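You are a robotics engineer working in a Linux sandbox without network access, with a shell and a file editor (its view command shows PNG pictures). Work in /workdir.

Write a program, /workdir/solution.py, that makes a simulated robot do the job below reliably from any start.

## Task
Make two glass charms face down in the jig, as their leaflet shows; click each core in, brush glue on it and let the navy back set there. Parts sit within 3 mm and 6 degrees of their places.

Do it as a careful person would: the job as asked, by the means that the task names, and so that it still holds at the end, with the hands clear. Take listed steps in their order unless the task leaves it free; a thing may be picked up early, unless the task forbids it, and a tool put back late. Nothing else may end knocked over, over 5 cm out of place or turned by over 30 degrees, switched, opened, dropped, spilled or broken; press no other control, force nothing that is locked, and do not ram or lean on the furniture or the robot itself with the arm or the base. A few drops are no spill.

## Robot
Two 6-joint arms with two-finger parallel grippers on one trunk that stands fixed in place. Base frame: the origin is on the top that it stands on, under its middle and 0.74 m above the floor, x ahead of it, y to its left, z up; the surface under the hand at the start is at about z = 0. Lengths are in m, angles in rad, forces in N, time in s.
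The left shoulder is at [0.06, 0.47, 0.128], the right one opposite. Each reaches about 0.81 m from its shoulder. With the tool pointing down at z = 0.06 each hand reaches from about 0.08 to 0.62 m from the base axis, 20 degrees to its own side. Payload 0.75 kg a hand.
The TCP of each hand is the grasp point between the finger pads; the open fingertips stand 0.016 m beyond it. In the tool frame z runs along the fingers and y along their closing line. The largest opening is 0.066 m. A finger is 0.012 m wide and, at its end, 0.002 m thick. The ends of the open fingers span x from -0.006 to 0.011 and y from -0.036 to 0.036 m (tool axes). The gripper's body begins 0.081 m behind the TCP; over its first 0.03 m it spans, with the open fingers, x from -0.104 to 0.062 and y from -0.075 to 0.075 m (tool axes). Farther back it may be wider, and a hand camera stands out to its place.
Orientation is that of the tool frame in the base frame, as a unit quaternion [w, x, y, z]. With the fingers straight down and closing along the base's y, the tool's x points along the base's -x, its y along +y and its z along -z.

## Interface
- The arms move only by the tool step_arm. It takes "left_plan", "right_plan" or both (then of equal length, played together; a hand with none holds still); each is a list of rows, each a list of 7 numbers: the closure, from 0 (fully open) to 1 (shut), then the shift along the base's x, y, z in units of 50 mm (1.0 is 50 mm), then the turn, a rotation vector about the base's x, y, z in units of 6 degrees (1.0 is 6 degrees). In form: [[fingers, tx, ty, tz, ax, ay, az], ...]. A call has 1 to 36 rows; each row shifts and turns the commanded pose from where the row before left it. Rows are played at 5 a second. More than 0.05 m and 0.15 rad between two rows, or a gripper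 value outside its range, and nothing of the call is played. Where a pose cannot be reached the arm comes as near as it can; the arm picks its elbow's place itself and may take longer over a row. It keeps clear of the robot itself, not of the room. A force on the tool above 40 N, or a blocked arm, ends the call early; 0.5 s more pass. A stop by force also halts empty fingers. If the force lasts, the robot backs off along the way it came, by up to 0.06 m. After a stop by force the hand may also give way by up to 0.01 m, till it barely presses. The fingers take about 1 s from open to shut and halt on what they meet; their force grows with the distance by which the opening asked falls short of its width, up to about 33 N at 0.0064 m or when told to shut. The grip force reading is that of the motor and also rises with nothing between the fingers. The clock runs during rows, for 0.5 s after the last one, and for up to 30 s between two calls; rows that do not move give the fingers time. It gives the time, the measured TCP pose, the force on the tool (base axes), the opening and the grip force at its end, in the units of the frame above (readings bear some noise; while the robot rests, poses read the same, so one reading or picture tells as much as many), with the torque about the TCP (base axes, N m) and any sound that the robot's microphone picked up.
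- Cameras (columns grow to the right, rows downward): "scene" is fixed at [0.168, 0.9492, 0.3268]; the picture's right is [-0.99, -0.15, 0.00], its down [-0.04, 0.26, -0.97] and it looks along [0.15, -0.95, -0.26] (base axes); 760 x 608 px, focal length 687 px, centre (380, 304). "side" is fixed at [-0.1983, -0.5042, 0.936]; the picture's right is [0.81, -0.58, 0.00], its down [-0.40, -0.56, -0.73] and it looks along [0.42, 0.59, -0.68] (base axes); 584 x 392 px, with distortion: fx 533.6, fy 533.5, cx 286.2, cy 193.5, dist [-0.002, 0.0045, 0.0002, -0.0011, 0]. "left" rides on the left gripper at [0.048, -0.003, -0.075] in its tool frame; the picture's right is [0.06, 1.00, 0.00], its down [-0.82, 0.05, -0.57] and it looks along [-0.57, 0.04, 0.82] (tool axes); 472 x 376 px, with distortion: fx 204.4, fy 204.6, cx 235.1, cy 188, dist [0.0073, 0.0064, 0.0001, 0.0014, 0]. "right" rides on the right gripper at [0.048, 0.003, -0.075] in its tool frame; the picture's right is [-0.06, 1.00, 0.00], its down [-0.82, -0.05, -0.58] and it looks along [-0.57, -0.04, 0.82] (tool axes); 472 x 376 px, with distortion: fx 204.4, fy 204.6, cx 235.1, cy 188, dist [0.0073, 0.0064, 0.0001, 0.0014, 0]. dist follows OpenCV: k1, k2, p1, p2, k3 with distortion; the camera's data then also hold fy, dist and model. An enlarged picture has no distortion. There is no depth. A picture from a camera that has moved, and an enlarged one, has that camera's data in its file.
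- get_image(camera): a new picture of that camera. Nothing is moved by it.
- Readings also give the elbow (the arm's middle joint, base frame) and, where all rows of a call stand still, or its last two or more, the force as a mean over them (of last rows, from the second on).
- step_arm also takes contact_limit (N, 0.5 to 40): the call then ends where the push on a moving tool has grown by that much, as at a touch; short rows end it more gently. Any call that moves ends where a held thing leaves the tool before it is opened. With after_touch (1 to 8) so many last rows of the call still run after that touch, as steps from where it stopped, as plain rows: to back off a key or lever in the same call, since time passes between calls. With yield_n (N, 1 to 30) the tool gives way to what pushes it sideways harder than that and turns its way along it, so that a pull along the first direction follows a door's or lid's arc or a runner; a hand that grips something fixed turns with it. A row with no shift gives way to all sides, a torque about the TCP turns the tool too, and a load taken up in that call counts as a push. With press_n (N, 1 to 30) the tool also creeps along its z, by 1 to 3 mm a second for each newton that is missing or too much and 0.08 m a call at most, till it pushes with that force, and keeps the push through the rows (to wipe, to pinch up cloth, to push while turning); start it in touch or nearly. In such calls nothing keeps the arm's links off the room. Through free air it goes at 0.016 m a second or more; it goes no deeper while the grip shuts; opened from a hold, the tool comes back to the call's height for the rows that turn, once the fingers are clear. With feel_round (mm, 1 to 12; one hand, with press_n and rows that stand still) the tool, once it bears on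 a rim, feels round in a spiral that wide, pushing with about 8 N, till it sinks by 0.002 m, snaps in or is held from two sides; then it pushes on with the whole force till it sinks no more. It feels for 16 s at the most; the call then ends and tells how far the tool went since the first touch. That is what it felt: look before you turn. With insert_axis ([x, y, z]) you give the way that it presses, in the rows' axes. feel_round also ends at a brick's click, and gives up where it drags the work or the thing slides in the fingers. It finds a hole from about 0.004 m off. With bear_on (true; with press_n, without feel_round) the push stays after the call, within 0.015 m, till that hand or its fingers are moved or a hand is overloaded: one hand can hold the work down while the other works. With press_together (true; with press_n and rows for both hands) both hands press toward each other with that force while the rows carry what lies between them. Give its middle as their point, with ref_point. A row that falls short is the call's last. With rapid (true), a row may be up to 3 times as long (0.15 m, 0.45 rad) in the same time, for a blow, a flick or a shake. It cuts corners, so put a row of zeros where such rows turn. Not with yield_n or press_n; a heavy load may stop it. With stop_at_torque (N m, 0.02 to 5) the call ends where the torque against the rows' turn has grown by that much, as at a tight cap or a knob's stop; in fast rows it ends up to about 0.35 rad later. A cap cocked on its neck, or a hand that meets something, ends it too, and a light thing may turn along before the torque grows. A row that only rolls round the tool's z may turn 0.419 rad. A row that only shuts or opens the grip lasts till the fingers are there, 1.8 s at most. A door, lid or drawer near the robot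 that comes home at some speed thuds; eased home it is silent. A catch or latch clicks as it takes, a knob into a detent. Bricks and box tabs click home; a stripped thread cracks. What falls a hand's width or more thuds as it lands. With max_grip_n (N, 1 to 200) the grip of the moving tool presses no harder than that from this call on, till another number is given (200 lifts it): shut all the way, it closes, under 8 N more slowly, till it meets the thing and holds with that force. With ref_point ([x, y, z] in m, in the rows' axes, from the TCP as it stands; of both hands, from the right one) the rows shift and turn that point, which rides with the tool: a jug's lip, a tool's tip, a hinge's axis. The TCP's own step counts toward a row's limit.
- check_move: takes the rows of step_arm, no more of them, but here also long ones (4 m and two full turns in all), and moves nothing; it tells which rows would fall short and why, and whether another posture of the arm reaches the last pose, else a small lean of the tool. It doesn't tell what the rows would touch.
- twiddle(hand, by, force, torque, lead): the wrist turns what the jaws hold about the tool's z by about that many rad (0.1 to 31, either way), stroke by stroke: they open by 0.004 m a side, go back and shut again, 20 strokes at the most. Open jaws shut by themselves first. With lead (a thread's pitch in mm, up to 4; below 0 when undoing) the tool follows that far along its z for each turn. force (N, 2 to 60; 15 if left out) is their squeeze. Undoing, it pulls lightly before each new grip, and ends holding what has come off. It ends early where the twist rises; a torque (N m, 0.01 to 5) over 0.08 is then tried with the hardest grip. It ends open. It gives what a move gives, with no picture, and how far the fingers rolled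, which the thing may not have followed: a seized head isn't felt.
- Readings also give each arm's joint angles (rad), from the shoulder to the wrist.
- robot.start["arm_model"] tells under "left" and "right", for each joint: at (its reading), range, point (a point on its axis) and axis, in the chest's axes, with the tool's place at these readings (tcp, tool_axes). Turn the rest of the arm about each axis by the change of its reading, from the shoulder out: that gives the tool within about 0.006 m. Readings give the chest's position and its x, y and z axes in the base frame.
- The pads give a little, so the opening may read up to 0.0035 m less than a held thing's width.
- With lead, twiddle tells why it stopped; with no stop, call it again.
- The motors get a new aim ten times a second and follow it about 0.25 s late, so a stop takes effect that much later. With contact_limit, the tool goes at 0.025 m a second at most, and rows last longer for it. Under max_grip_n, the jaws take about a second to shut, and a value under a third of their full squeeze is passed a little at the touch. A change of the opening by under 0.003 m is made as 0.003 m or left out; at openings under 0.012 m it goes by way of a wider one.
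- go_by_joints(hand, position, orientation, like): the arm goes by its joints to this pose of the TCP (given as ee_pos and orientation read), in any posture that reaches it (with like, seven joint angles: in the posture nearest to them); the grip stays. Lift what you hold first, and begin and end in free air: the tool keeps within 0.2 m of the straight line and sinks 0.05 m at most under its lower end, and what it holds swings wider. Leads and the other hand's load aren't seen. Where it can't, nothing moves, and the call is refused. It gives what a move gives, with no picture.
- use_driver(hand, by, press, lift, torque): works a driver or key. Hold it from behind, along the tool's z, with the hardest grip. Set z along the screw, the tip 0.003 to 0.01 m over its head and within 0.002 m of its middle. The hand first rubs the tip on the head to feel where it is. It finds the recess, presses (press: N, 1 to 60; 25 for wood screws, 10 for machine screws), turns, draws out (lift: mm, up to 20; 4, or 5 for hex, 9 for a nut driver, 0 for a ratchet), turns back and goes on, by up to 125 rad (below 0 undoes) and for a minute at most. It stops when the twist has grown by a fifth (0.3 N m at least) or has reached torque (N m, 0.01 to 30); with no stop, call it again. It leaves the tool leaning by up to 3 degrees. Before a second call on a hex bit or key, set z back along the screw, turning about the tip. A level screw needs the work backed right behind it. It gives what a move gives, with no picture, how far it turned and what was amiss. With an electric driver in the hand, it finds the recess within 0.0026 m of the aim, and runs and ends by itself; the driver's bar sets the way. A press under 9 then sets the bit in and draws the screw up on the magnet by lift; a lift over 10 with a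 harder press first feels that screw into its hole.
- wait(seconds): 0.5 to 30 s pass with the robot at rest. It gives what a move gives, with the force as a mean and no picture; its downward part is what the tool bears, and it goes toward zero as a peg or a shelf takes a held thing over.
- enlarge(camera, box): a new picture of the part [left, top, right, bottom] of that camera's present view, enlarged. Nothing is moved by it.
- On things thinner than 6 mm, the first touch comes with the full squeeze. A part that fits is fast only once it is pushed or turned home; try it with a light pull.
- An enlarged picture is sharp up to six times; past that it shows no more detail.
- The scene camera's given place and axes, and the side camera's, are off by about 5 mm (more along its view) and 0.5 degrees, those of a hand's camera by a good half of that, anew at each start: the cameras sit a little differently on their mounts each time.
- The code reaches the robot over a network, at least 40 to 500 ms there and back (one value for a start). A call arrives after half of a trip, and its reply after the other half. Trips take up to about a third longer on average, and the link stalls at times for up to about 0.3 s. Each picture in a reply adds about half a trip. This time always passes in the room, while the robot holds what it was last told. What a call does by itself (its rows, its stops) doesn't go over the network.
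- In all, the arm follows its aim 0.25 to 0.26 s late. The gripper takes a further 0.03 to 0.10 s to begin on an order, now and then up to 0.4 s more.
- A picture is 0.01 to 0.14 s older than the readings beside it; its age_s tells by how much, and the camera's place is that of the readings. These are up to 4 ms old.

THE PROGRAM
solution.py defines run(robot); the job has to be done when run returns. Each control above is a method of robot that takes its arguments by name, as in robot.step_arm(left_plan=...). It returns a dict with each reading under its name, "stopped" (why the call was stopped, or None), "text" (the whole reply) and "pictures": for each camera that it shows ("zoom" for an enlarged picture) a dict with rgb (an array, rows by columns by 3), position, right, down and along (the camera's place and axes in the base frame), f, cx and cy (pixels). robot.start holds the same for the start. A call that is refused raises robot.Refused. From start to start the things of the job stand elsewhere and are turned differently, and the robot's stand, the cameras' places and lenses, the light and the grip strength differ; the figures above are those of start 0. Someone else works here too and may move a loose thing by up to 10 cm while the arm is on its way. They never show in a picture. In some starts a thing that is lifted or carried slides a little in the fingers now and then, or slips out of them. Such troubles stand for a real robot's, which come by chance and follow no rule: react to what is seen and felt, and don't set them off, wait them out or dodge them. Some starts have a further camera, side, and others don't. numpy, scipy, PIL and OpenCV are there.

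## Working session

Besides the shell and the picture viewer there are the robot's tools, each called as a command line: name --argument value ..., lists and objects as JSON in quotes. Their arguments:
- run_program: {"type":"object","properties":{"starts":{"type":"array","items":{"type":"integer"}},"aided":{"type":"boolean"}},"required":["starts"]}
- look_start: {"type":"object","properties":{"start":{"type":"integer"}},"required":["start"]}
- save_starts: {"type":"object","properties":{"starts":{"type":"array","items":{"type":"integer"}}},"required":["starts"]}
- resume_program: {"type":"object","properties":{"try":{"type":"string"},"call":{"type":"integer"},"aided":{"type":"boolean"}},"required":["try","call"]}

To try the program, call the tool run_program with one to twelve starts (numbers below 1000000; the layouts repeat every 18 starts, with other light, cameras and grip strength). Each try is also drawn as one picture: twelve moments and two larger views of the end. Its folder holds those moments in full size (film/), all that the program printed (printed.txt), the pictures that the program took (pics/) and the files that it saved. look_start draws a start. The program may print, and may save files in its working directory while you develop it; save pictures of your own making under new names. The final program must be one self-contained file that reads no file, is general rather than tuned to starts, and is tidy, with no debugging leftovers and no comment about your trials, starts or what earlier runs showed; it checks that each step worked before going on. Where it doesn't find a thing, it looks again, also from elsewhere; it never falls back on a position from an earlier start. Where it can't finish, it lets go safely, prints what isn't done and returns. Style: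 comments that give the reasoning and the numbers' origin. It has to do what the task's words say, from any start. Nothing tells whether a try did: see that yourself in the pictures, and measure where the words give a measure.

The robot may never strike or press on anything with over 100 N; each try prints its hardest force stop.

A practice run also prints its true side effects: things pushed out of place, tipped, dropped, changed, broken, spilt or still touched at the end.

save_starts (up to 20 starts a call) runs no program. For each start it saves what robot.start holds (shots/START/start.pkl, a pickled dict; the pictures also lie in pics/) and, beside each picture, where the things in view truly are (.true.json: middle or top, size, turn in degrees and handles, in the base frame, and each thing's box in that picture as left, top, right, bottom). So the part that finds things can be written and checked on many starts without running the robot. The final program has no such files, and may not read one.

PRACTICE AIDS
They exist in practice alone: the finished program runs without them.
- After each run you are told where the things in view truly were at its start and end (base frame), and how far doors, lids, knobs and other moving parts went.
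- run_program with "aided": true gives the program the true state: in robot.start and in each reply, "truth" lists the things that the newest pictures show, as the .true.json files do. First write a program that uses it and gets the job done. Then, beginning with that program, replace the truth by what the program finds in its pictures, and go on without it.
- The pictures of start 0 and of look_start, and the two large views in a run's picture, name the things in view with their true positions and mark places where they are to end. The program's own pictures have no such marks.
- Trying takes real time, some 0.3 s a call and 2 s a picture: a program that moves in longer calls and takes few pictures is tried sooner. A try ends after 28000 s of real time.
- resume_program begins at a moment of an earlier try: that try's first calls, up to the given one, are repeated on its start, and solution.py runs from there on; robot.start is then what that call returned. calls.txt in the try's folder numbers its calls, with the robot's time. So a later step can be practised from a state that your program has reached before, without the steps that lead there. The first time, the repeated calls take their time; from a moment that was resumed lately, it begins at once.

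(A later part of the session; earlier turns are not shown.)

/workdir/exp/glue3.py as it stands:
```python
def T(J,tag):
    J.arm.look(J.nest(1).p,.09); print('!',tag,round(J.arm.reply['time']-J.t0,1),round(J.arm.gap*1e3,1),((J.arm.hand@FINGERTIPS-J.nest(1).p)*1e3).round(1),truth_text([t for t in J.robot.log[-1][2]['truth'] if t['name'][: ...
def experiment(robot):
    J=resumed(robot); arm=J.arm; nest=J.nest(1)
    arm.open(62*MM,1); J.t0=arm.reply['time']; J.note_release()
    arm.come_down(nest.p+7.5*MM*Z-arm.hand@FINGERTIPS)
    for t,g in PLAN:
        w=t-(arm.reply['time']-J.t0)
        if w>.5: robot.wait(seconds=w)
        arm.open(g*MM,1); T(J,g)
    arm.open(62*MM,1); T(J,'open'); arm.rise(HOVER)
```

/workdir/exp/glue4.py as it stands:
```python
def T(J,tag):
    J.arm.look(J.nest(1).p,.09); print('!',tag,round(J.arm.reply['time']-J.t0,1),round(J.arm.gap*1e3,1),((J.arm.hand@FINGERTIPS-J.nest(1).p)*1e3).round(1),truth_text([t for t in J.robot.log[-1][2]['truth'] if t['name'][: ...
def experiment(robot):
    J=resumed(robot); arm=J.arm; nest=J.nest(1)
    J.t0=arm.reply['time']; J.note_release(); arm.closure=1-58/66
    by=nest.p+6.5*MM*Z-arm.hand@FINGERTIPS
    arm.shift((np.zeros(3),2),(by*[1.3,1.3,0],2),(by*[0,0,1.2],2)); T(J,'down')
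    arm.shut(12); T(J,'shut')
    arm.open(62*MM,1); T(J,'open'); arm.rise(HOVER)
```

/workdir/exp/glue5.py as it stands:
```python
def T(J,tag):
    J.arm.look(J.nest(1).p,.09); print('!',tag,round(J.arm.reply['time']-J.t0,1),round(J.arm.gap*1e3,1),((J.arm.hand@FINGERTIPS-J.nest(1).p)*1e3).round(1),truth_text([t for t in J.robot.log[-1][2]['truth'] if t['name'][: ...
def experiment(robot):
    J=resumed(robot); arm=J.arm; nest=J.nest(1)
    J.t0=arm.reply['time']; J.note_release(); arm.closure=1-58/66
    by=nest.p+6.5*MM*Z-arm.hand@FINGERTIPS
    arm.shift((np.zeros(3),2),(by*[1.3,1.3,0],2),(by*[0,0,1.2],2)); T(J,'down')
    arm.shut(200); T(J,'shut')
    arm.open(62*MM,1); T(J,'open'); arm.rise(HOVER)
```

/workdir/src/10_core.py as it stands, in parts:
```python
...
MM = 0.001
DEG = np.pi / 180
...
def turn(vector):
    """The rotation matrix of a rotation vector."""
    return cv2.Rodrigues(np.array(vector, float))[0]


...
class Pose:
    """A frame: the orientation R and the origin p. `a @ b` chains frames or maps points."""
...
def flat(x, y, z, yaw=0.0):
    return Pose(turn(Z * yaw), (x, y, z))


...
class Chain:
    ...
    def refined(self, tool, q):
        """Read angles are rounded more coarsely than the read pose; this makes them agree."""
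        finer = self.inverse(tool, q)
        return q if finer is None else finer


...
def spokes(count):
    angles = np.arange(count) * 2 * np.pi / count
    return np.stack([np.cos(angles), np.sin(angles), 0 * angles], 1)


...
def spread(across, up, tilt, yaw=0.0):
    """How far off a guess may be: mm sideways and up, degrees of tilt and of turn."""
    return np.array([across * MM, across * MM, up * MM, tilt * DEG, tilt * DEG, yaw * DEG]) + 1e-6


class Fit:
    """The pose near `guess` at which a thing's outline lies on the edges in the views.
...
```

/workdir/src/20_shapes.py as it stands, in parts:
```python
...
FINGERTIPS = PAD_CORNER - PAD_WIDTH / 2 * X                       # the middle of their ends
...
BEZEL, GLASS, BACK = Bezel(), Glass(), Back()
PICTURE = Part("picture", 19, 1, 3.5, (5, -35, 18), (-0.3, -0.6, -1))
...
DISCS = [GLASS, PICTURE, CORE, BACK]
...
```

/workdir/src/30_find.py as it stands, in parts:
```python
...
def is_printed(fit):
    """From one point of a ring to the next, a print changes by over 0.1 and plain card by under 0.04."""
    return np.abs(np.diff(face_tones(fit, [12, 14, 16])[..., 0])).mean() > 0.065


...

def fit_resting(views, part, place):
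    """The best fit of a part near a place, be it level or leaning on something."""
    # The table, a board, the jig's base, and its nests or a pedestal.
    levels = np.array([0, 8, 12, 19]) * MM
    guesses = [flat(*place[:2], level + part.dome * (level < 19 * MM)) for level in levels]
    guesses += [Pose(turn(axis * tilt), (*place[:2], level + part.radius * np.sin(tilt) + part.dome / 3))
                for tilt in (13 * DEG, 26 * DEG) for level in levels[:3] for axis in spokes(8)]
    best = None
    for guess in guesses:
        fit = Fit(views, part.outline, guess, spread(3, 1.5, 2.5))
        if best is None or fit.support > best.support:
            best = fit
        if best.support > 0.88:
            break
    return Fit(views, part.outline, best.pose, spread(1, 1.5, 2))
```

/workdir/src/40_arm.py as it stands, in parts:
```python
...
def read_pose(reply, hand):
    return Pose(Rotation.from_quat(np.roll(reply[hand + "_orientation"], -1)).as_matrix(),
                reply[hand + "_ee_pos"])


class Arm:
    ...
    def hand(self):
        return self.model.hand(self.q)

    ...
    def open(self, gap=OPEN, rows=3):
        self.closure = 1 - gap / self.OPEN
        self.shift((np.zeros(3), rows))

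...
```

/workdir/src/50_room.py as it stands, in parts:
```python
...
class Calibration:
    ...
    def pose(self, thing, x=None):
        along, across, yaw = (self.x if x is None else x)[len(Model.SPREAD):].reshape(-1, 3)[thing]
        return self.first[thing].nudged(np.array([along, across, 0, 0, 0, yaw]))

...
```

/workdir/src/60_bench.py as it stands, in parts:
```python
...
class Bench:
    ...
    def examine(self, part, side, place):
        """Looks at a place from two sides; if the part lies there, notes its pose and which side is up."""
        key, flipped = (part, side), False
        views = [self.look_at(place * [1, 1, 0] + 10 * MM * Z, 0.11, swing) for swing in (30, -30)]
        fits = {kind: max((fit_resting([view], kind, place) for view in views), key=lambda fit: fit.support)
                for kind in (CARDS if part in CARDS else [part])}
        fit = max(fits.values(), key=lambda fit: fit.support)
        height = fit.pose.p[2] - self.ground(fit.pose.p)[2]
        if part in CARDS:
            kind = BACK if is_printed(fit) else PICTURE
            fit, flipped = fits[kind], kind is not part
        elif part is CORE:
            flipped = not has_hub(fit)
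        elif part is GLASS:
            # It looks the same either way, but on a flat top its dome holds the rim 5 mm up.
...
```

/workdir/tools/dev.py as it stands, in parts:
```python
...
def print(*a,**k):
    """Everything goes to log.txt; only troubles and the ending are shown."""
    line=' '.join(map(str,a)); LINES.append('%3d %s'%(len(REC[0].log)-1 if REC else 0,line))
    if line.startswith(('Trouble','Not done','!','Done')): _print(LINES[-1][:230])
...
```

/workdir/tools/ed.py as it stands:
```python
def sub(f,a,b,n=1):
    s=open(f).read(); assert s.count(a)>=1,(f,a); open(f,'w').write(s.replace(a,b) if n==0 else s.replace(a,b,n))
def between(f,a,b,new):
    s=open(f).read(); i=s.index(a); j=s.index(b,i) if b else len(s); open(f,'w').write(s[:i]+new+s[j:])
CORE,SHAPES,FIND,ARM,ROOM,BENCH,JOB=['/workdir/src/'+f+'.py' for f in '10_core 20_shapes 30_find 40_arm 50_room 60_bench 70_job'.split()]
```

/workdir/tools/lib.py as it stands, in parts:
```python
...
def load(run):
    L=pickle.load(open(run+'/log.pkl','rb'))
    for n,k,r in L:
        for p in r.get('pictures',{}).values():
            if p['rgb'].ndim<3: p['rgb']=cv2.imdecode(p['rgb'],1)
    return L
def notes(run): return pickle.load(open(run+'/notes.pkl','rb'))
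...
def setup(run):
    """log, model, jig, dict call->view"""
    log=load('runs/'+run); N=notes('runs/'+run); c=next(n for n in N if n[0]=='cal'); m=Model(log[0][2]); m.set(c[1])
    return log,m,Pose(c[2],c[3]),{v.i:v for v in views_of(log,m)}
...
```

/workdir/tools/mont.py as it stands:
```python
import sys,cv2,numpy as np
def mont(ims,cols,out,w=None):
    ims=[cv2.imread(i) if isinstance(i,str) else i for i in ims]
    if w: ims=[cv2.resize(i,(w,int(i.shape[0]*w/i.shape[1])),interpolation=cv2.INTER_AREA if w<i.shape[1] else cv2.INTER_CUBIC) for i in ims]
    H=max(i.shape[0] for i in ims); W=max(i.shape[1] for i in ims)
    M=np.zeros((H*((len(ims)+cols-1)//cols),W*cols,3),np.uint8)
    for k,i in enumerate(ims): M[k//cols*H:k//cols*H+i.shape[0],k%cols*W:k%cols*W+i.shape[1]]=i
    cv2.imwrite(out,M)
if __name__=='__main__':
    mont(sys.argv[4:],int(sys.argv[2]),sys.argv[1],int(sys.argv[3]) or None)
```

View /workdir/view/a.png

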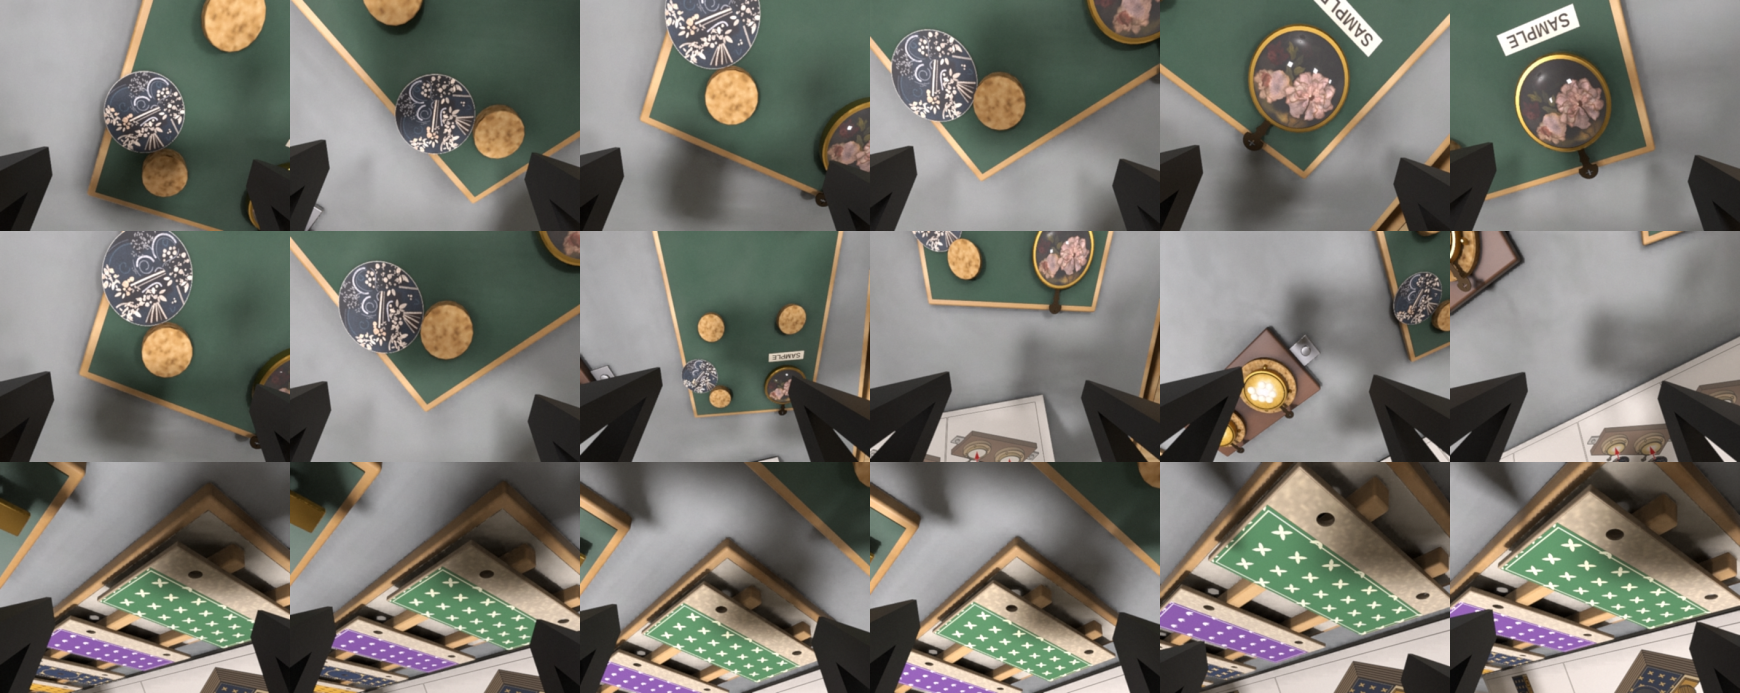

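```bash
cd /workdir; for d in $(grep -l "def T(J,tag)" runs/*/solution.py | xargs -n1 dirname); do echo == $d; grep '!' $d/log.txt | cut -c1-150 | head -12; done; cat exp/glue3.py exp/glue4.py exp/glue5.py | grep -v "^def T\|J.arm.look(J.nest(1).p,.09)"
```

```text
== runs/067_start52
  3 ! [ 0.21 -0.1   6.32]
  4 ! laid 9.2 62.2 None nav(291,204 y-94 t0 z29) ink(286,200 y-92 t0 z28)
  8 ! 2 21.9 50.1 None nav(290,203 y-94 t0 z29) ink(285,199 y-92 t0 z28)
 11 ! 4 24.0 50.1 None nav(290,203 y-94 t0 z29) ink(285,199 y-92 t0 z28)
 14 ! 7 26.6 49.9 None nav(290,203 y-94 t0 z29) ink(285,199 y-92 t0 z28)
 17 ! 12 28.7 49.9 None nav(290,203 y-94 t0 z29) ink(285,199 y-92 t0 z28)
 20 ! 20 30.8 49.9 None nav(290,203 y-94 t0 z29) ink(285,199 y-92 t0 z28)
 23 ! 33 32.9 49.8 None nav(290,203 y-94 t0 z29) ink(285,199 y-92 t0 z28)
 25 ! open 34.8 61.8 None nav(290,203 y-94 t0 z29) ink(285,199 y-92 t0 z28)
== runs/068_start52
  3 ! [0.01 0.4  6.12]
  4 ! laid 9.2 62.2 None nav(291,204 y-94 t0 z29) ink(286,200 y-92 t0 z28)
  8 ! 12 17.9 49.8 None nav(290,203 y-94 t0 z29) ink(285,199 y-92 t0 z28)
 11 ! 33 20.0 49.6 None nav(290,203 y-94 t0 z29) ink(285,199 y-92 t0 z28)
 13 ! open 21.9 61.8 None nav(290,203 y-94 t0 z29) ink(285,199 y-92 t0 z28)
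== runs/069_start52
  4 ! 48 6.4 47.5 [0.2 1.  7.3] nav(290,203 y-95 t1 z30) ink(285,199 y-93 t1 z29)
  7 ! 45 12.5 46.1 [-0.   2.   6.3] nav(290,204 y-94 t0 z29) ink(284,200 y-92 t0 z28)
 10 ! 41 24.3 46.4 [0.  2.3 5.8] nav(290,204 y-94 t0 z29) ink(284,200 y-92 t0 z28)
 12 ! open 25.8 62.4 [0.2 2.4 5.8] nav(290,204 y-94 t0 z29) ink(284,200 y-92 t0 z28)
== runs/070_start52
  2 ! down 2.4 58.2 [-2.3 -1.8  6.2] nav(291,204 y-94 t0 z29) ink(286,200 y-92 t0 z28)
  4 ! shut 4.6 50.1 [-0.8  0.5  4.5] nav(290,203 y-94 t0 z29) ink(284,200 y-92 t0 z28)
  6 ! open 6.1 62.1 [-0.7  0.7  4.6] nav(290,204 y-94 t0 z29) ink(284,200 y-92 t0 z28)
== runs/072_start52
  2 ! down 3.0 57.9 [-0.3 -0.7  6.7] nav(294,129 y-84 t29 z46) ink(287,122 y-86 t29 z50)
  4 ! shut 8.7 50.1 [0.3 0.2 4.9] nav(295,133 y-68 t56 z60) ink(290,127 y-71 t56 z67)
  6 ! open 10.6 62.1 [-0.2  0.   4.9] nav(292,126 y-81 t7 z34) ink(286,118 y-83 t7 z34)
== runs/073_start52
  2 ! down 2.4 58.2 [-2.3 -1.8  6.2] nav(291,204 y-94 t0 z29) ink(286,200 y-92 t0 z28)
  4 ! shut 4.8 44.6 [-2.5 -0.8  5. ] nav(281,196 y-95 t0 z29) ink(284,199 y-91 t0 z28)
  6 ! open 6.5 61.4 [-2.3 -0.2  5.7] nav(287,200 y-96 t0 z29) ink(285,199 y-91 t0 z28)
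== runs/074_start52
  1 ! before 0.0 37.1 [ 5.6  4.7 12.3] nav(291,204 y-94 t1 z35) ink(286,200 y-92 t0 z28)
 22 ! after 611.7 37.1 [3.6 6.  8.3] nav(289,206 y-94 t0 z31) ink(285,200 y-92 t0 z28)
 27 ! laid 652.5 62.2 [-1.   1.9  2.7] nav(287,206 y-91 t0 z29) ink(284,200 y-89 t0 z28)
 29 ! shut 654.7 51.8 [-1.4  1.8  2.6] nav(287,206 y-91 t0 z29) ink(284,200 y-89 t0 z28)
 31 ! open 656.2 61.9 [-1.3  1.9  2.6] nav(287,206 y-91 t0 z29) ink(284,200 y-89 t0 z28)
== runs/075_start52
  2 ! before 2.0 37.4 [ 4.3  5.  38.4] nav(290,205 y-90 t1 z62) ink(286,200 y-92 t0 z28)
 23 ! after 613.7 37.3 [ 6.6  2.6 48.4] nav(292,202 y-92 t2 z72) ink(286,200 y-92 t0 z28)
 30 ! laid 664.3 62.2 [-1.5  2.   3.8] nav(291,204 y-92 t0 z29) ink(286,200 y-92 t0 z28)
 32 ! shut 666.4 50.9 [-1.7  1.8  3.8] nav(290,204 y-93 t0 z29) ink(286,200 y-92 t0 z28)
 34 ! open 668.0 61.8 [-1.7  1.9  3.8] nav(290,204 y-93 t0 z29) ink(286,200 y-92 t0 z28)
def experiment(robot):
    J=resumed(robot); arm=J.arm; nest=J.nest(1)
    arm.open(62*MM,1); J.t0=arm.reply['time']; J.note_release()
    arm.come_down(nest.p+7.5*MM*Z-arm.hand@FINGERTIPS)
    for t,g in PLAN:
        w=t-(arm.reply['time']-J.t0)
        if w>.5: robot.wait(seconds=w)
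        arm.open(g*MM,1); T(J,g)
    arm.open(62*MM,1); T(J,'open'); arm.rise(HOVER)
def experiment(robot):
    J=resumed(robot); arm=J.arm; nest=J.nest(1)
    J.t0=arm.reply['time']; J.note_release(); arm.closure=1-58/66
    by=nest.p+6.5*MM*Z-arm.hand@FINGERTIPS
    arm.shift((np.zeros(3),2),(by*[1.3,1.3,0],2),(by*[0,0,1.2],2)); T(J,'down')
    arm.shut(12); T(J,'shut')
    arm.open(62*MM,1); T(J,'open'); arm.rise(HOVER)
def experiment(robot):
    J=resumed(robot); arm=J.arm; nest=J.nest(1)
    J.t0=arm.reply['time']; J.note_release(); arm.closure=1-58/66
    by=nest.p+6.5*MM*Z-arm.hand@FINGERTIPS
    arm.shift((np.zeros(3),2),(by*[1.3,1.3,0],2),(by*[0,0,1.2],2)); T(J,'down')
    arm.shut(200); T(J,'shut')
    arm.open(62*MM,1); T(J,'open'); arm.rise(HOVER)
```

```bash
cd /workdir && ls view | head -60; ls | head -40; python - <<'E'
import json
T=json.load(open('shots/84/pics/000_scene.true.json'))
T=T if isinstance(T,list) else T.get('things',T)
for t in T[:40]:
    if any(k in t['name'] for k in ('glass','core','picture','navy','bezel','leaflet')): print(t)
E
sed -n 405,433p runs/102_start67/calls.txt | tr '\n' ';'; cat tools/drops.py
```

```text
102_start84.png
102_start87.png
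102_start88.png
3.png
9.png
a.png
b.png
b1.png
cal0.pkl
cal0.png
cal1.pkl
cal1.png
cal14.pkl
cal14.png
cal6.pkl
cal6.png
cal_008_start0.pkl
cal_008_start0.png
cal_008_start1.pkl
cal_008_start1.png
cal_008_start14.pkl
cal_008_start14.png
cal_008_start6.pkl
cal_008_start6.png
cal_009_start0.pkl
cal_009_start0.png
cal_009_start6.pkl
cal_009_start6.png
insp.pkl
open.pkl
ring.pkl
scenes0.png
scenes1.png
x0.pkl
yaw.png
yawbez.pkl
yawsrc.pkl
__pycache__
exp
fin.sh
mk.sh
pics
runs
shots
solution.py
solution_077.py.bak
solution_091.py.bak
solution_102.py.bak
src
src_bak1
src_bak2
src_bak3
src_bak4
src_bak5
src_bak6
src_bak7
src_bak8
src_old
start0
tools
view
{'name': 'brass bezel', 'centre': [0.375, 0.475, 0.004], 'size': [0.043, 0.062, 0.008], 'yaw': 80.0, 'tilt': 0, 'foot_top_z': [0.0, 0.008], 'box': [151, 414, 191, 438]}
{'name': 'glass cabochon', 'centre': [0.253, 0.374, 0.018], 'size': [0.038, 0.038, 0.007], 'yaw': -84.0, 'tilt': 0, 'foot_top_z': [0.014, 0.021], 'box': [275, 391, 303, 408]}
{'name': 'picture disc', 'centre': [0.34, 0.313, 0.019], 'size': [0.038, 0.038, 0.001], 'yaw': -84.0, 'tilt': 0, 'foot_top_z': [0.018, 0.019], 'box': [244, 356, 271, 371]}
{'name': 'navy card back', 'centre': [0.412, 0.321, 0.019], 'size': [0.038, 0.038, 0.001], 'yaw': -84.0, 'tilt': 0, 'foot_top_z': [0.018, 0.019], 'box': [200, 348, 226, 363]}
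{'name': 'brass bezel', 'centre': [0.152, -0.032, 0.004], 'size': [0.043, 0.062, 0.008], 'yaw': 145.0, 'tilt': 0, 'foot_top_z': [0.0, 0.008], 'box': [440, 286, 472, 303]}
{'name': 'glass cabochon', 'centre': [0.253, -0.093, 0.018], 'size': [0.038, 0.038, 0.007], 'yaw': -91.0, 'tilt': 0, 'foot_top_z': [0.014, 0.021]}
{'name': 'picture disc', 'centre': [0.334, -0.024, 0.019], 'size': [0.038, 0.038, 0.001], 'yaw': -91.0, 'tilt': 0, 'foot_top_z': [0.018, 0.019], 'box': [348, 263, 370, 273]}
{'name': 'navy card back', 'centre': [0.406, -0.024, 0.019], 'size': [0.038, 0.038, 0.001], 'yaw': -91.0, 'tilt': 0, 'foot_top_z': [0.018, 0.019], 'box': [313, 256, 334, 265]}
{'name': 'inked core', 'centre': [0.333, 0.383, 0.02], 'size': [0.038, 0.038, 0.003], 'yaw': -84.0, 'tilt': 0, 'foot_top_z': [0.018, 0.021], 'box': [222, 381, 250, 398]}
{'name': 'inked core', 'centre': [0.333, -0.094, 0.02], 'size': [0.038, 0.038, 0.003], 'yaw': -91.0, 'tilt': 0, 'foot_top_z': [0.018, 0.021], 'box': [365, 246, 386, 257]}
{'name': 'album leaflet', 'centre': [0.559, -0.375, 0.133], 'size': [0.42, 0.193, 0.265], 'yaw': -90.0, 'tilt': 0, 'foot_top_z': [0.0, 0.265], 'box': [256, 47, 384, 234]}
405 1053.8 s step_arm;406 1056.2 s step_arm;407 1058.5 s step_arm;408 1059.9 s step_arm;409 1060.9 s step_arm;410 1065.7 s step_arm;411 1065.9 s enlarge;412 1070.8 s step_arm;413 1073.2 s step_arm;414 1074.9 s step_arm;415 1077.3 s step_arm;416 1079.7 s step_arm;417 1081.7 s step_arm;418 1081.9 s enlarge;419 1084.0 s step_arm;420 1085.1 s step_arm;421 1089.9 s step_arm;422 1094.6 s step_arm;423 1099.4 s step_arm;424 1101.1 s step_arm;425 1102.9 s step_arm;426 1104.4 s step_arm;427 1106.3 s step_arm;428 1107.3 s step_arm;429 1107.6 s enlarge;430 1110.2 s step_arm;431 1140.9 s wait;432 1171.7 s wait;433 1202.4 s wait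;from lib import *
# usage: drops.py runs... : each slip with the time since the grip, the move, the hand's place and how the part landed
held_time=0; lifts=0
for run in sys.argv[1:]:
    run=run.replace('runs/','')
    try: log,m,jig,V=setup(run)
    except Exception: continue
    H=lambda r:m.hand(m.chain.refined(read_pose(r,'left'),np.array(r['left_joint angles'])[m.chain.used]))
    grip=None; prev=None; L=open('runs/'+run+'/log.txt').read().split('\n')
    for i,(n,k,r) in enumerate(log):
        if 'left_ee_pos' not in r: continue
        if 'max_grip_n' in k and r['left_finger_gap']>.01: grip=(i,r['time'],k['max_grip_n']); lifts+=1
        elif grip and 'left the tool' in (r.get('stopped') or ''):
            name=[l.split()[1:3] for l in L if l.split()[1:2] in(['bezel'],['glass'],['picture'],['core'],['back']) and l.split()[2] in('1','-1') and int(l.split()[0])<i][-1]
            key={'bezel':'brass','core':'inked','back':'navy'}.get(name[0],name[0]); p=H(r)@FINGERTIPS; out=''
            for n2,k2,r2 in log[i+1:i+30]:
                T=[t for t in r2.get('truth',[]) if t['name'].startswith(key) and r2.get('pictures') and np.linalg.norm((np.array(t['centre'])-p)[:2])<.16]
                if T: out=' '.join('(%d,%d z%d t%d)'%(*np.array(t['centre'])*1e3,t['tilt']) for t in T); break
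            print(run[4:],i,*name,'F',grip[2],'after %.0f s'%(r['time']-grip[1]),r['stopped'][11:17],'of',len(k['left_plan']),'from',((H(prev)@FINGERTIPS)*1e3).round(),'to',(p*1e3).round(),'jig',(jig.p[:2]*1e3).round(),out)
            held_time+=r['time']-grip[1]; grip=None
        elif grip and k.get('left_plan') and k['left_plan'][0][0]<1: held_time+=r['time']-grip[1]; grip=None
        prev=r
print(lifts,round(held_time))
```

```bash
cd /workdir && cat > tools/fd.py <<'E'
from lib import *
# misses of each descent while a disc is laid
for run in sys.argv[1:]:
    run=run.replace('runs/',''); log,m,jig,V=setup(run); N=notes('runs/'+run)
    H=lambda r:m.hand(m.chain.refined(read_pose(r,'left'),np.array(r['left_joint angles'])[m.chain.used]))
    out=[]
    for n in N:
        if len(n)>1 and n[1]=='lay':
            i=n[0]; j=i
            while log[j][0]=='step_arm': j-=1
            end=H(log[i][2])@FINGERTIPS+n[2]
            out.append(' '.join('(%.1f,%.1f,%.0f)'%tuple((H(log[k][2])@FINGERTIPS-end)*1e3) for k in range(j+1,i+1)))
    print(run); print('\n'.join('   '+o for o in out[2:]))
E
python tools/fd.py runs/096_start10[0-3] | cut -c1-120; python tools/drops.py runs/096_start* runs/08[5-9]_start* 2>/dev/null | cut -c1-150 | tail -40
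```

```text
start100 129 glass 1 F 4 after 5 s row 7  of 16 from [207. 446.  57.] to [273. 368. 139.] jig [277. 157.] (249,421 z12 t0)
start104 180 picture 1 F 4 after 5 s row 5  of 5 from [251. 306.  54.] to [306. 176.  75.] jig [282. 158.] (305,200 z28 t0)
start107 113 glass 1 F 4 after 40 s row 13 of 20 from [295. 204.  31.] to [294. 205.  30.] jig [296. 165.] (284,199 z20 t0)
start107 161 picture 1 F 4 after 18 s row 9  of 20 from [294. 205.  36.] to [295. 204.  33.] jig [296. 165.] (284,200 z24 t0)
start107 204 core 1 F 4 after 6 s row 10 of 10 from [295. 455.  55.] to [322. 188.  72.] jig [296. 165.] (330,252 z8 t22)
start110 135 glass -1 F 4 after 6 s row 6  of 6 from [296. -30.  49.] to [350. 141.  83.] jig [330. 208.] (335,250 z20 t0) (370,135 z16 t0)
start111 108 glass 1 F 4 after 6 s row 8  of 8 from [205. 392.  56.] to [306. 182.  70.] jig [283. 161.] (349,254 z4 t180)
start111 359 core -1 F 4 after 6 s row 1  of 1 from [296.  88.  88.] to [298.  93.  77.] jig [283. 161.] (285,200 z26 t0) (308,61 z6 t14)
start25 76 picture -1 F 4 after 22 s row 29 of 36 from [197. 457. 146.] to [293.  81.  99.] jig [280. 158.] 
start37 56 picture 1 F 4 after 33 s row 17 of 22 from [198. 236. 121.] to [235. 334.  50.] jig [283. 159.] 
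start45 50 picture 1 F 4 after 2 s row 5  of 8 from [270. 302.  18.] to [271. 301.  34.] jig [291. 161.] 
start35 235 picture -1 F 4 after 5 s row 5  of 15 from [359. -15.  52.] to [354. 119.  62.] jig [296. 165.] (285,199 z24 t0) (350,16 z9 t0)
start45 108 glass 1 F 4 after 6 s row 11 of 13 from [176. 351.  57.] to [312. 183. 109.] jig [291. 161.] (276,283 z18 t159)
start48 157 picture 1 F 4 after 10 s row 8  of 20 from [351. 315.  76.] to [348. 317.  41.] jig [292. 163.] (343,315 z19 t0)
start48 198 picture 1 F 4 after 15 s row 14 of 17 from [197.  86. 136.] to [258. 175.  49.] jig [292. 163.] (216,168 z1 t0)
start48 365 picture -1 F 4 after 19 s row 16 of 36 from [193.  85. 142.] to [188. 133.  79.] jig [292. 163.] (285,200 z24 t0) (169,120 z1 t0)
start48 515 core 1 F 4 after 6 s row 7  of 7 from [337. 384.  56.] to [317. 182.  76.] jig [292. 163.] (333,219 z10 t27)
start6 172 picture 1 F 4 after 5 s row 7  of 36 from [274. 301.  56.] to [265. 317. 104.] jig [289. 155.] (269,308 z19 t0)
start3 190 glass -1 F 4 after 5 s row 5  of 5 from [234. -88.  49.] to [183. -68.  79.] jig [282. 161.] (185,-81 z4 t13)
start3 248 glass -1 F 4 after 11 s row 35 of 36 from [-49. 236.  44.] to [192. -30.  81.] jig [282. 161.] (171,46 z4 t180)
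start3 332 glass -1 F 4 after 3 s row 8  of 8 from [181. -62.   2.] to [182. -62.  38.] jig [282. 161.] (183,-62 z9 t164)
start45 175 glass 1 F 4 after 10 s row 23 of 23 from [-41. 235.  41.] to [306. 177.  73.] jig [291. 161.] (341,94 z10 t160)
start45 377 glass -1 F 4 after 6 s row 6  of 33 from [-41. 235.  42.] to [107. 219.  48.] jig [291. 161.] (45,234 z4 t0)
241 9446Traceback (most recent call last):
  File "/workdir/tools/fd.py", line 8, in <module>
    if len(n)>1 and n[1]=='lay':
                    ^^^^^^^^^^^
ValueError: The truth value of an array with more than one element is ambiguous. Use a.any() or a.all()
```

```bash
cd /workdir && sed -i "s/if len(n)>1 and n\[1\]=='lay':/if isinstance(n[0],int) and n[1]=='lay':/" tools/fd.py && python tools/fd.py runs/096_start10[0-5] | cut -c1-100
```

```text
096_start100
   (0.2,-0.6,17) (-0.1,0.3,12) (-0.1,-0.4,11) (-0.6,0.5,10) (0.4,0.3,12) (0.2,0.2,11)
   (-0.2,-0.3,19) (0.4,-0.5,15) (0.5,0.7,12) (-0.1,0.3,12)
   (0.2,-0.5,18) (1.2,-0.7,14) (-0.9,0.7,11) (-0.6,0.5,12) (-0.4,-0.4,12)
   (-0.6,1.1,21) (1.5,-0.5,19) (-0.5,-0.2,13) (-0.4,-0.3,13) (0.1,0.2,13)
   (-0.1,0.5,18) (-0.1,-1.1,15) (0.2,0.3,13)
   (0.7,-0.9,22) (0.4,-0.1,14)
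   (-0.6,-0.1,19) (0.6,-0.1,15) (-0.8,0.3,13)
   (-0.8,-0.1,19) (-0.0,-0.6,16) (0.2,-0.6,14)
096_start101
   (-2.3,0.4,14) (0.8,-0.6,13) (0.3,-0.5,11) (0.5,-0.0,11) (-0.3,-0.2,10)
   (-0.2,1.1,16) (0.8,-0.8,16) (-0.3,-0.0,14)
   (-1.0,-0.2,16) (1.2,0.1,14) (-0.7,-0.3,12) (0.5,-0.3,11) (-0.5,0.0,11) (-0.2,0.3,11)
   (-0.5,0.8,16) (0.8,-0.7,15) (-0.0,-0.0,13) (0.0,-0.7,12) (-0.1,-0.3,11)
   (-0.3,0.8,17) (0.2,-1.1,15) (-0.3,0.4,12)
   (1.0,0.7,19) (-0.5,0.7,14) (0.3,-0.3,13)
   (-0.5,0.3,17) (0.2,-0.1,15) (-0.1,-0.1,12)
   (0.5,1.4,18) (0.7,-0.0,17) (0.2,-0.4,14)
096_start102
   (-0.4,-0.0,17) (0.1,0.3,10)
   (-1.3,-0.1,19) (0.8,-0.2,18) (-0.7,-0.2,16) (-0.1,0.1,15)
   (-0.6,0.5,16) (-0.3,-0.6,14) (0.2,-0.9,11) (0.2,0.1,11)
   (-1.0,1.0,16) (0.5,-1.3,16) (-0.4,0.6,13) (0.3,0.2,13)
   (-0.8,-0.7,17) (0.0,0.2,14) (-0.4,0.9,11) (-0.7,-1.0,12) (0.2,0.4,11)
   (-0.9,-0.5,20) (-0.1,0.0,16) (-0.4,-0.8,13) (0.5,0.9,14) (-0.2,0.5,14)
   (-0.1,0.5,18) (0.9,-1.0,17) (-0.3,0.1,13)
   (-0.7,0.2,20) (-0.1,-0.1,14)
096_start103
   (-0.9,0.4,17) (0.8,0.5,12) (-0.3,-0.3,11)
   (0.4,1.2,16) (-0.2,-0.7,15) (0.5,0.2,13) (0.8,-0.1,13) (-1.2,-0.0,11) (-0.0,-0.9,11) (0.8,-0.1,11
   (-0.1,0.3,20) (-0.1,0.0,13)
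   (0.6,0.2,18) (-0.1,0.8,15) (-0.0,-0.6,15) (0.4,0.3,13)
   (-1.1,0.5,18) (0.9,-0.4,13) (0.3,0.1,11)
   (0.2,0.2,21) (-0.4,-0.6,13) (0.3,1.6,13) (-0.1,-0.1,13)
   (-0.1,1.0,19) (0.5,-0.6,14) (0.2,-0.1,13)
   (0.1,-0.3,25) (0.0,-0.0,14)
096_start104
   (-1.3,1.4,7) (0.7,-0.8,10) (0.3,0.1,7) (0.0,-0.5,5)
   (-1.0,0.6,15) (-0.1,-0.3,14) (0.8,-0.7,11) (-0.3,0.3,10) (-0.0,0.5,10) (-0.3,0.1,10)
   (-1.0,0.9,16) (0.4,-0.2,16) (0.9,-0.4,13) (0.4,-0.1,12)
   (0.0,0.6,20) (0.4,-0.8,19) (0.4,0.7,15) (0.1,0.3,15)
   (-0.5,0.5,16) (0.5,-0.4,13) (-0.2,0.3,10)
   (0.7,1.0,19) (-0.1,-0.3,16) (0.5,0.1,14) (-0.4,-0.2,13)
   (-0.6,0.7,17) (0.4,-0.2,16) (0.3,-0.4,13)
   (0.1,0.5,18) (-0.3,-0.7,17) (0.3,0.5,14)
096_start105
   (0.6,-0.3,20) (0.3,-0.5,11) (-0.2,-0.3,11) (0.1,0.1,11)
   (-0.8,-0.1,18) (-0.4,0.3,16) (0.5,-1.2,15) (-0.7,0.4,13) (-0.4,0.8,13) (0.3,-0.1,14)
   (-1.1,-0.8,18) (0.0,-0.1,14) (-0.3,0.2,12)
   (-0.6,0.3,15) (-0.1,-1.0,15) (0.4,0.6,12) (0.2,-0.7,12) (0.1,-0.1,11)
   (-1.2,0.3,18) (0.5,-0.3,13) (0.1,-0.0,11)
   (-1.0,-1.2,21) (-0.2,-0.1,14)
   (-0.8,-0.5,20) (0.1,-0.4,15) (1.4,0.4,12) (-0.9,-0.1,14) (0.1,0.3,14)
   (-0.8,-0.2,22) (-0.2,-1.0,17) (-0.3,0.8,14) (0.4,-0.3,15)
```

```bash
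cd /workdir && cat > tools/e104.py <<'E'
from ed import *
between(FIND,'def fit_resting(',None,'''def fit_resting(views, part, place):
    """The best fit of a part near a place, be it level or leaning on something.

    In one view a circle fits as well with its slant mirrored, so each fit has to hold in the
    other view too. That one gets a little play, for the arm's errors between the two.
    """
    # The table, a board, the jig's base, and its nests or a pedestal.
    levels = np.array([0, 8, 12, 19]) * MM
    guesses = [flat(*place[:2], level + part.dome * (level < 19 * MM)) for level in levels]
    guesses += [Pose(turn(axis * tilt), (*place[:2], level + part.radius * np.sin(tilt) + part.dome / 3))
                for tilt in (13 * DEG, 26 * DEG) for level in levels[:3] for axis in spokes(8)]
    found = []
    for guess, (view, other) in product(guesses, (views, views[::-1])):
        fit = Fit([view], part.outline, guess, spread(3, 1.5, 2.5))
        if fit.support > max([0.5] + [score for score, _ in found]) - 0.12 or not found:
            fit = Fit([view], part.outline, fit.pose, spread(1, 1.5, 2))
            check = Fit([other], part.outline, fit.pose, spread(0.7, 0.7, 1))
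            # A finger or a neighbour may hide some of it from the other view.
            fit.support = min(fit.support, (fit.support + check.support) / 2 + 0.05)
            found.append((fit.support, fit))
            if fit.support > 0.88:
                break
    return max(found, key=lambda entry: entry[0])[1]
''')
sub(BENCH,'''        fits = {kind: max((fit_resting([view], kind, place) for view in views), key=lambda fit: fit.support)
                for kind in (CARDS if part in CARDS else [part])}
''','''        fits = {kind: fit_resting(views, kind, place) for kind in (CARDS if part in CARDS else [part])}
''')
E
python tools/e104.py
cat > tools/exa.py <<'E'
from lib import *
import re,time
def note(*a): pass
src=open('src_bak8/30_find.py').read(); exec(src[src.index('def fit_resting('):].replace('fit_resting','old_resting'))
PARTS={p.name:p for p in [BEZEL]+DISCS}; KEY={'bezel':'brass','core':'inked','back':'navy'}
for run in sys.argv[1:]:
    run=run.replace('runs/','')
    try: L=open('runs/'+run+'/log.txt').read().split('\n'); E=[l for l in L if l.split()[1:2]==['examine']]
    except Exception: continue
    if not E: continue
    try: log,m,jig,V=setup(run)
    except Exception: continue
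    for l in E:
        i=int(l.split()[0]); part=PARTS[l.split()[2]]; I=[k for k in V if k<=i][-2:]
        if len(I)<2 or 'truth' not in log[i][2]: continue
        views=[V[k] for k in I]
        # the place looked at: where the two pictures' middles point at 10 mm height
        P=[]
        for v in views:
            c=v.camera; d=c.R@np.r_[(v.size/2-v.centre)/v.f,1]; P.append(c.p+d*(.01-c.p[2])/d[2])
        place=np.mean(P,0)
        T=[t for k in I for t in log[k][2]['truth'] if t['name'].startswith(KEY.get(part.name,part.name)) and np.linalg.norm((np.array(t['centre'])-place)[:2])<.035]
        kinds=CARDS if part in CARDS else [part]; out=[]
        for f in (lambda k:max((old_resting([v],k,place) for v in views),key=lambda f:f.support),lambda k:fit_resting(views,k,place)):
            t0=time.time(); fits={k:f(k) for k in kinds}; fit=max(fits.values(),key=lambda f:f.support)
            if part in CARDS and fit.support: fit=fits[BACK if is_printed(fit) else PICTURE]
            out.append('%.2f s%2d z%4.1f %2.0fs'%(fit.support,fit.pose.slant/DEG,fit.pose.p[2]*1e3,time.time()-t0))
        t=T[0] if T else None
        print(run[:3]+run[9:],i,part.name[:4],'|',out[0],'|',out[1],'|','t%d z%d d%d'%(min(t['tilt'],180-t['tilt']),t['foot_top_z'][0]*1e3,np.linalg.norm((np.array(t['centre'])-place)[:2])*1e3) if t else 'none',flush=True)
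E
nproc; export OMP_NUM_THREADS=1 OPENBLAS_NUM_THREADS=1; ls -d runs/09[2-6]_start* runs/08[5-9]_start* | timeout 500 xargs -P $(nproc) -n1 python tools/exa.py > /tmp/exa.txt 2>&1; wc -l /tmp/exa.txt; grep -v none /tmp/exa.txt | sort -k3,3 | awk '{split($0,a,"|"); print}' | grep -v "beze" | cut -c1-90 | head -90
```

```text
2
189 /tmp/exa.txt
09280 493 back | 0.92 s 0 z 6.7  1s | 0.92 s 0 z 6.7  0s | t0 z8 d4
08748 504 core | 1.00 s 3 z20.7  0s | 1.00 s 2 z20.0  0s | t0 z18 d6
08748 541 core | 0.99 s31 z 7.7  0s | 0.93 s27 z 8.8  0s | t27 z-1 d6
08748 598 core | 1.00 s 4 z18.6  0s | 0.97 s 3 z17.8  0s | t0 z18 d10
08754 305 core | 1.00 s 3 z20.6  0s | 0.99 s 1 z19.9  0s | t0 z18 d6
08754 365 core | 1.00 s 3 z18.5  0s | 0.97 s 3 z17.7  0s | t0 z18 d10
0876 294 core | 1.00 s 3 z20.3  0s | 1.00 s 2 z19.6  0s | t0 z18 d8
0876 354 core | 1.00 s 4 z18.5  0s | 1.00 s 4 z18.5  0s | t0 z18 d4
09275 247 core | 0.44 s25 z19.9  1s | 0.44 s25 z19.9  1s | t22 z-2 d25
09275 265 core | 0.93 s25 z 6.7  0s | 0.92 s24 z 6.8  0s | t22 z-2 d1
0951 109 core | 1.00 s 4 z10.1  0s | 1.00 s 4 z10.1  0s | t0 z8 d3
0951 75 core | 1.00 s 3 z10.1  0s | 1.00 s 3 z10.1  0s | t0 z8 d2
0951 91 core | 1.00 s 4 z10.0  0s | 0.93 s 3 z 9.5  0s | t0 z8 d1
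096107 230 core | 1.00 s25 z 7.5  0s | 0.89 s21 z 7.5  0s | t22 z-3 d13
096111 367 core | 0.38 s32 z 6.2  1s | 0.15 s 0 z-0.3  1s | t14 z-1 d33
096111 385 core | 0.96 s17 z 5.1  0s | 0.89 s16 z 4.7  0s | t14 z-1 d1
096111 400 core | 0.94 s 6 z 2.7  0s | 0.94 s 6 z 2.7  0s | t6 z0 d2
096111 440 core | 0.96 s 6 z 2.5  0s | 0.96 s 6 z 2.5  0s | t6 z0 d2
096111 479 core | 0.93 s 6 z 2.6  0s | 0.90 s 5 z 2.2  0s | t5 z0 d2
08745 158 glas | 0.96 s21 z16.3  1s | 0.95 s20 z16.3  0s | t21 z5 d6
0883 126 glas | 0.99 s15 z 7.0  0s | 0.99 s13 z 6.9  0s | t16 z-6 d3
0883 150 glas | 0.97 s 0 z 6.1  0s | 0.97 s 0 z 6.1  0s | t0 z0 d2
0883 196 glas | 0.92 s32 z 6.6  2s | 0.92 s12 z 6.6  0s | t13 z-4 d13
0883 207 glas | 0.93 s13 z 6.7  0s | 0.93 s13 z 6.7  0s | t13 z-4 d4
0883 235 glas | 0.99 s 1 z 5.8  0s | 0.99 s 1 z 5.8  0s | t0 z0 d3
0883 290 glas | 0.95 s 0 z 1.2  0s | 0.95 s 0 z 1.2  0s | t0 z0 d2
0883 319 glas | 1.00 s15 z 6.2  0s | 1.00 s15 z 6.2  0s | t16 z-2 d1
0883 339 glas | 1.00 s15 z 6.0  0s | 1.00 s15 z 6.0  0s | t16 z-2 d1
0883 368 glas | 0.97 s 0 z 1.5  0s | 0.94 s 0 z 1.7  0s | t0 z0 d3
0883 385 glas | 0.97 s 0 z 1.6  0s | 0.97 s 0 z 1.6  0s | t0 z0 d3
08845 119 glas | 0.99 s21 z 8.1  1s | 0.90 s15 z 7.6  0s | t19 z-7 d9
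08845 140 glas | 0.88 s 0 z 6.9  2s | 0.88 s 0 z 6.7  2s | t0 z0 d10
08845 164 glas | 0.92 s 0 z 6.7  0s | 0.92 s 0 z 6.7  0s | t0 z0 d5
08845 205 glas | 0.96 s20 z 7.9  1s | 0.96 s20 z 7.9  0s | t20 z-2 d6
08845 230 glas | 0.92 s 0 z 1.9  1s | 0.92 s 0 z 1.9  0s | t0 z0 d4
08845 254 glas | 1.00 s 0 z18.9  0s | 1.00 s 0 z18.9  0s | t0 z17 d5
08845 293 glas | 0.96 s 0 z 6.3  0s | 0.96 s 0 z 6.3  0s | t0 z0 d7
08845 342 glas | 1.00 s14 z 6.7  0s | 1.00 s14 z 6.7  0s | t16 z-6 d8
08845 366 glas | 0.91 s 0 z 6.7  0s | 0.91 s 0 z 6.7  0s | t0 z0 d5
08845 402 glas | 0.91 s 1 z 6.4  0s | 0.91 s 1 z 6.4  0s | t0 z0 d4
09280 163 glas | 0.95 s 1 z 6.0  0s | 0.92 s 1 z 6.4  0s | t0 z0 d0
09375 23 glas | 0.94 s 0 z14.1  0s | 0.94 s 0 z14.1  0s | t0 z8 d0
0941 130 glas | 0.97 s 0 z14.4  0s | 0.97 s 0 z14.4  0s | t0 z8 d1
0941 147 glas | 0.90 s35 z14.3  2s | 0.88 s 0 z14.5  0s | t0 z8 d0
0941 166 glas | 0.97 s 0 z14.6  0s | 0.93 s 1 z14.2  0s | t0 z8 d2
0941 190 glas | 0.97 s 0 z 6.2  0s | 0.97 s 0 z 6.2  0s | t0 z0 d1
0942 152 glas | 0.94 s 0 z14.0  0s | 0.89 s 1 z13.9  0s | t0 z8 d4
0942 168 glas | 0.89 s 1 z14.5  0s | 0.89 s 1 z14.5  0s | t0 z8 d4
0942 184 glas | 0.97 s 0 z14.3  0s | 0.97 s 0 z14.3  0s | t0 z8 d4
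0947 150 glas | 0.97 s 1 z14.3  0s | 0.97 s 1 z14.0  0s | t0 z8 d4
0947 166 glas | 0.89 s34 z13.8  1s | 0.88 s 0 z14.3  3s | t0 z8 d3
0947 185 glas | 0.12 s11 z 5.3  2s | 0.09 s 1 z 2.2  2s | t0 z8 d23
0947 203 glas | 0.91 s 0 z14.2  0s | 0.91 s 0 z14.2  0s | t0 z8 d5
0947 220 glas | 0.99 s 0 z14.0  0s | 0.96 s 0 z14.2  0s | t0 z8 d3
0947 243 glas | 0.94 s 1 z 6.5  0s | 0.94 s 1 z 6.5  0s | t0 z0 d4
096100 153 glas | 0.96 s 0 z14.4  0s | 0.96 s 0 z14.4  0s | t0 z8 d4
096110 143 glas | 0.36 s26 z15.9  2s | 0.26 s 5 z 5.7  2s | t0 z12 d19
096110 161 glas | 0.90 s 1 z18.0  0s | 0.90 s 1 z17.7  0s | t0 z12 d5
096110 185 glas | 0.96 s 0 z 7.3  0s | 0.96 s 0 z 7.3  0s | t0 z0 d5
096111 134 glas | 0.94 s 0 z 1.7  0s | 0.94 s 0 z 1.7  0s | t0 z0 d1
096111 152 glas | 0.98 s 0 z 1.8  0s | 0.97 s 0 z 1.8  0s | t0 z0 d2
096111 176 glas | 1.00 s 0 z18.1  0s | 1.00 s 0 z18.1  0s | t0 z17 d1
096111 218 glas | 0.97 s 0 z 6.0  0s | 0.97 s 0 z 6.0  0s | t0 z0 d0
08735 166 pict | 1.00 s 0 z19.6  1s | 1.00 s 0 z19.6  1s | t0 z18 d9
08735 221 pict | 1.00 s 0 z19.4  1s | 1.00 s 0 z19.4  1s | t0 z18 d14
08735 261 pict | 1.00 s 0 z 9.2  1s | 1.00 s 0 z 9.2  2s | t0 z8 d13
08735 284 pict | 1.00 s 0 z 9.3  1s | 1.00 s 0 z 9.3  2s | t0 z8 d14
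08735 308 pict | 1.00 s 0 z 9.4  1s | 1.00 s 0 z 9.4  2s | t0 z8 d14
08735 329 pict | 1.00 s 1 z 9.3  1s | 1.00 s 1 z 9.3  2s | t0 z8 d14
08735 347 pict | 1.00 s 1 z 9.0  1s | 1.00 s 1 z 9.0  2s | t0 z8 d14
08735 376 pict | 1.00 s 0 z 9.2  1s | 1.00 s 0 z 9.2  2s | t0 z8 d14
08735 394 pict | 1.00 s 0 z 9.3  1s | 1.00 s 0 z 9.3  2s | t0 z8 d14
08745 277 pict | 1.00 s 1 z 1.5  1s | 1.00 s 1 z 1.5  2s | t0 z0 d5
08748 164 pict | 1.00 s 1 z20.5  1s | 1.00 s 1 z20.5  1s | t0 z18 d5
08748 187 pict | 1.00 s 1 z20.3  1s | 1.00 s 1 z20.3  1s | t0 z18 d7
08748 229 pict | 1.00 s 1 z 1.2  1s | 1.00 s 1 z 1.2  1s | t0 z0 d7
08748 347 pict | 1.00 s 0 z19.4  1s | 1.00 s 0 z19.4  1s | t0 z18 d8
08748 371 pict | 0.43 s23 z16.6  3s | 0.29 s23 z16.6  3s | t0 z0 d25
08748 389 pict | 1.00 s 1 z 1.1  1s | 1.00 s 1 z 1.1  2s | t0 z0 d7
08754 203 pict | 1.00 s 1 z20.3  1s | 1.00 s 1 z20.3  1s | t0 z18 d8
08754 253 pict | 1.00 s 0 z19.4  1s | 1.00 s 0 z19.4  2s | t0 z18 d10
0876 158 pict | 1.00 s 0 z19.6  2s | 1.00 s 0 z19.6  2s | t0 z18 d7
0876 178 pict | 0.07 s27 z16.5  3s | 0.04 s 0 z-0.4  3s | t0 z18 d9
0876 196 pict | 1.00 s 1 z19.7  1s | 1.00 s 0 z19.5  1s | t0 z18 d7
0876 247 pict | 1.00 s 0 z18.6  1s | 1.00 s 0 z18.6  1s | t0 z18 d5
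08845 448 pict | 1.00 s 1 z 1.0  1s | 1.00 s 1 z 1.0  2s | t0 z0 d6
08845 503 pict | 1.00 s 1 z 1.4  1s | 1.00 s 1 z 1.4  2s | t0 z0 d5
08845 551 pict | 1.00 s 0 z 1.2  1s | 1.00 s 0 z 1.2  1s | t0 z0 d5
08845 569 pict | 1.00 s 0 z 1.4  1s | 1.00 s 0 z 1.4  2s | t0 z0 d7
08845 587 pict | 1.00 s 0 z 1.5  1s | 1.00 s 0 z 1.5  2s | t0 z0 d6
```

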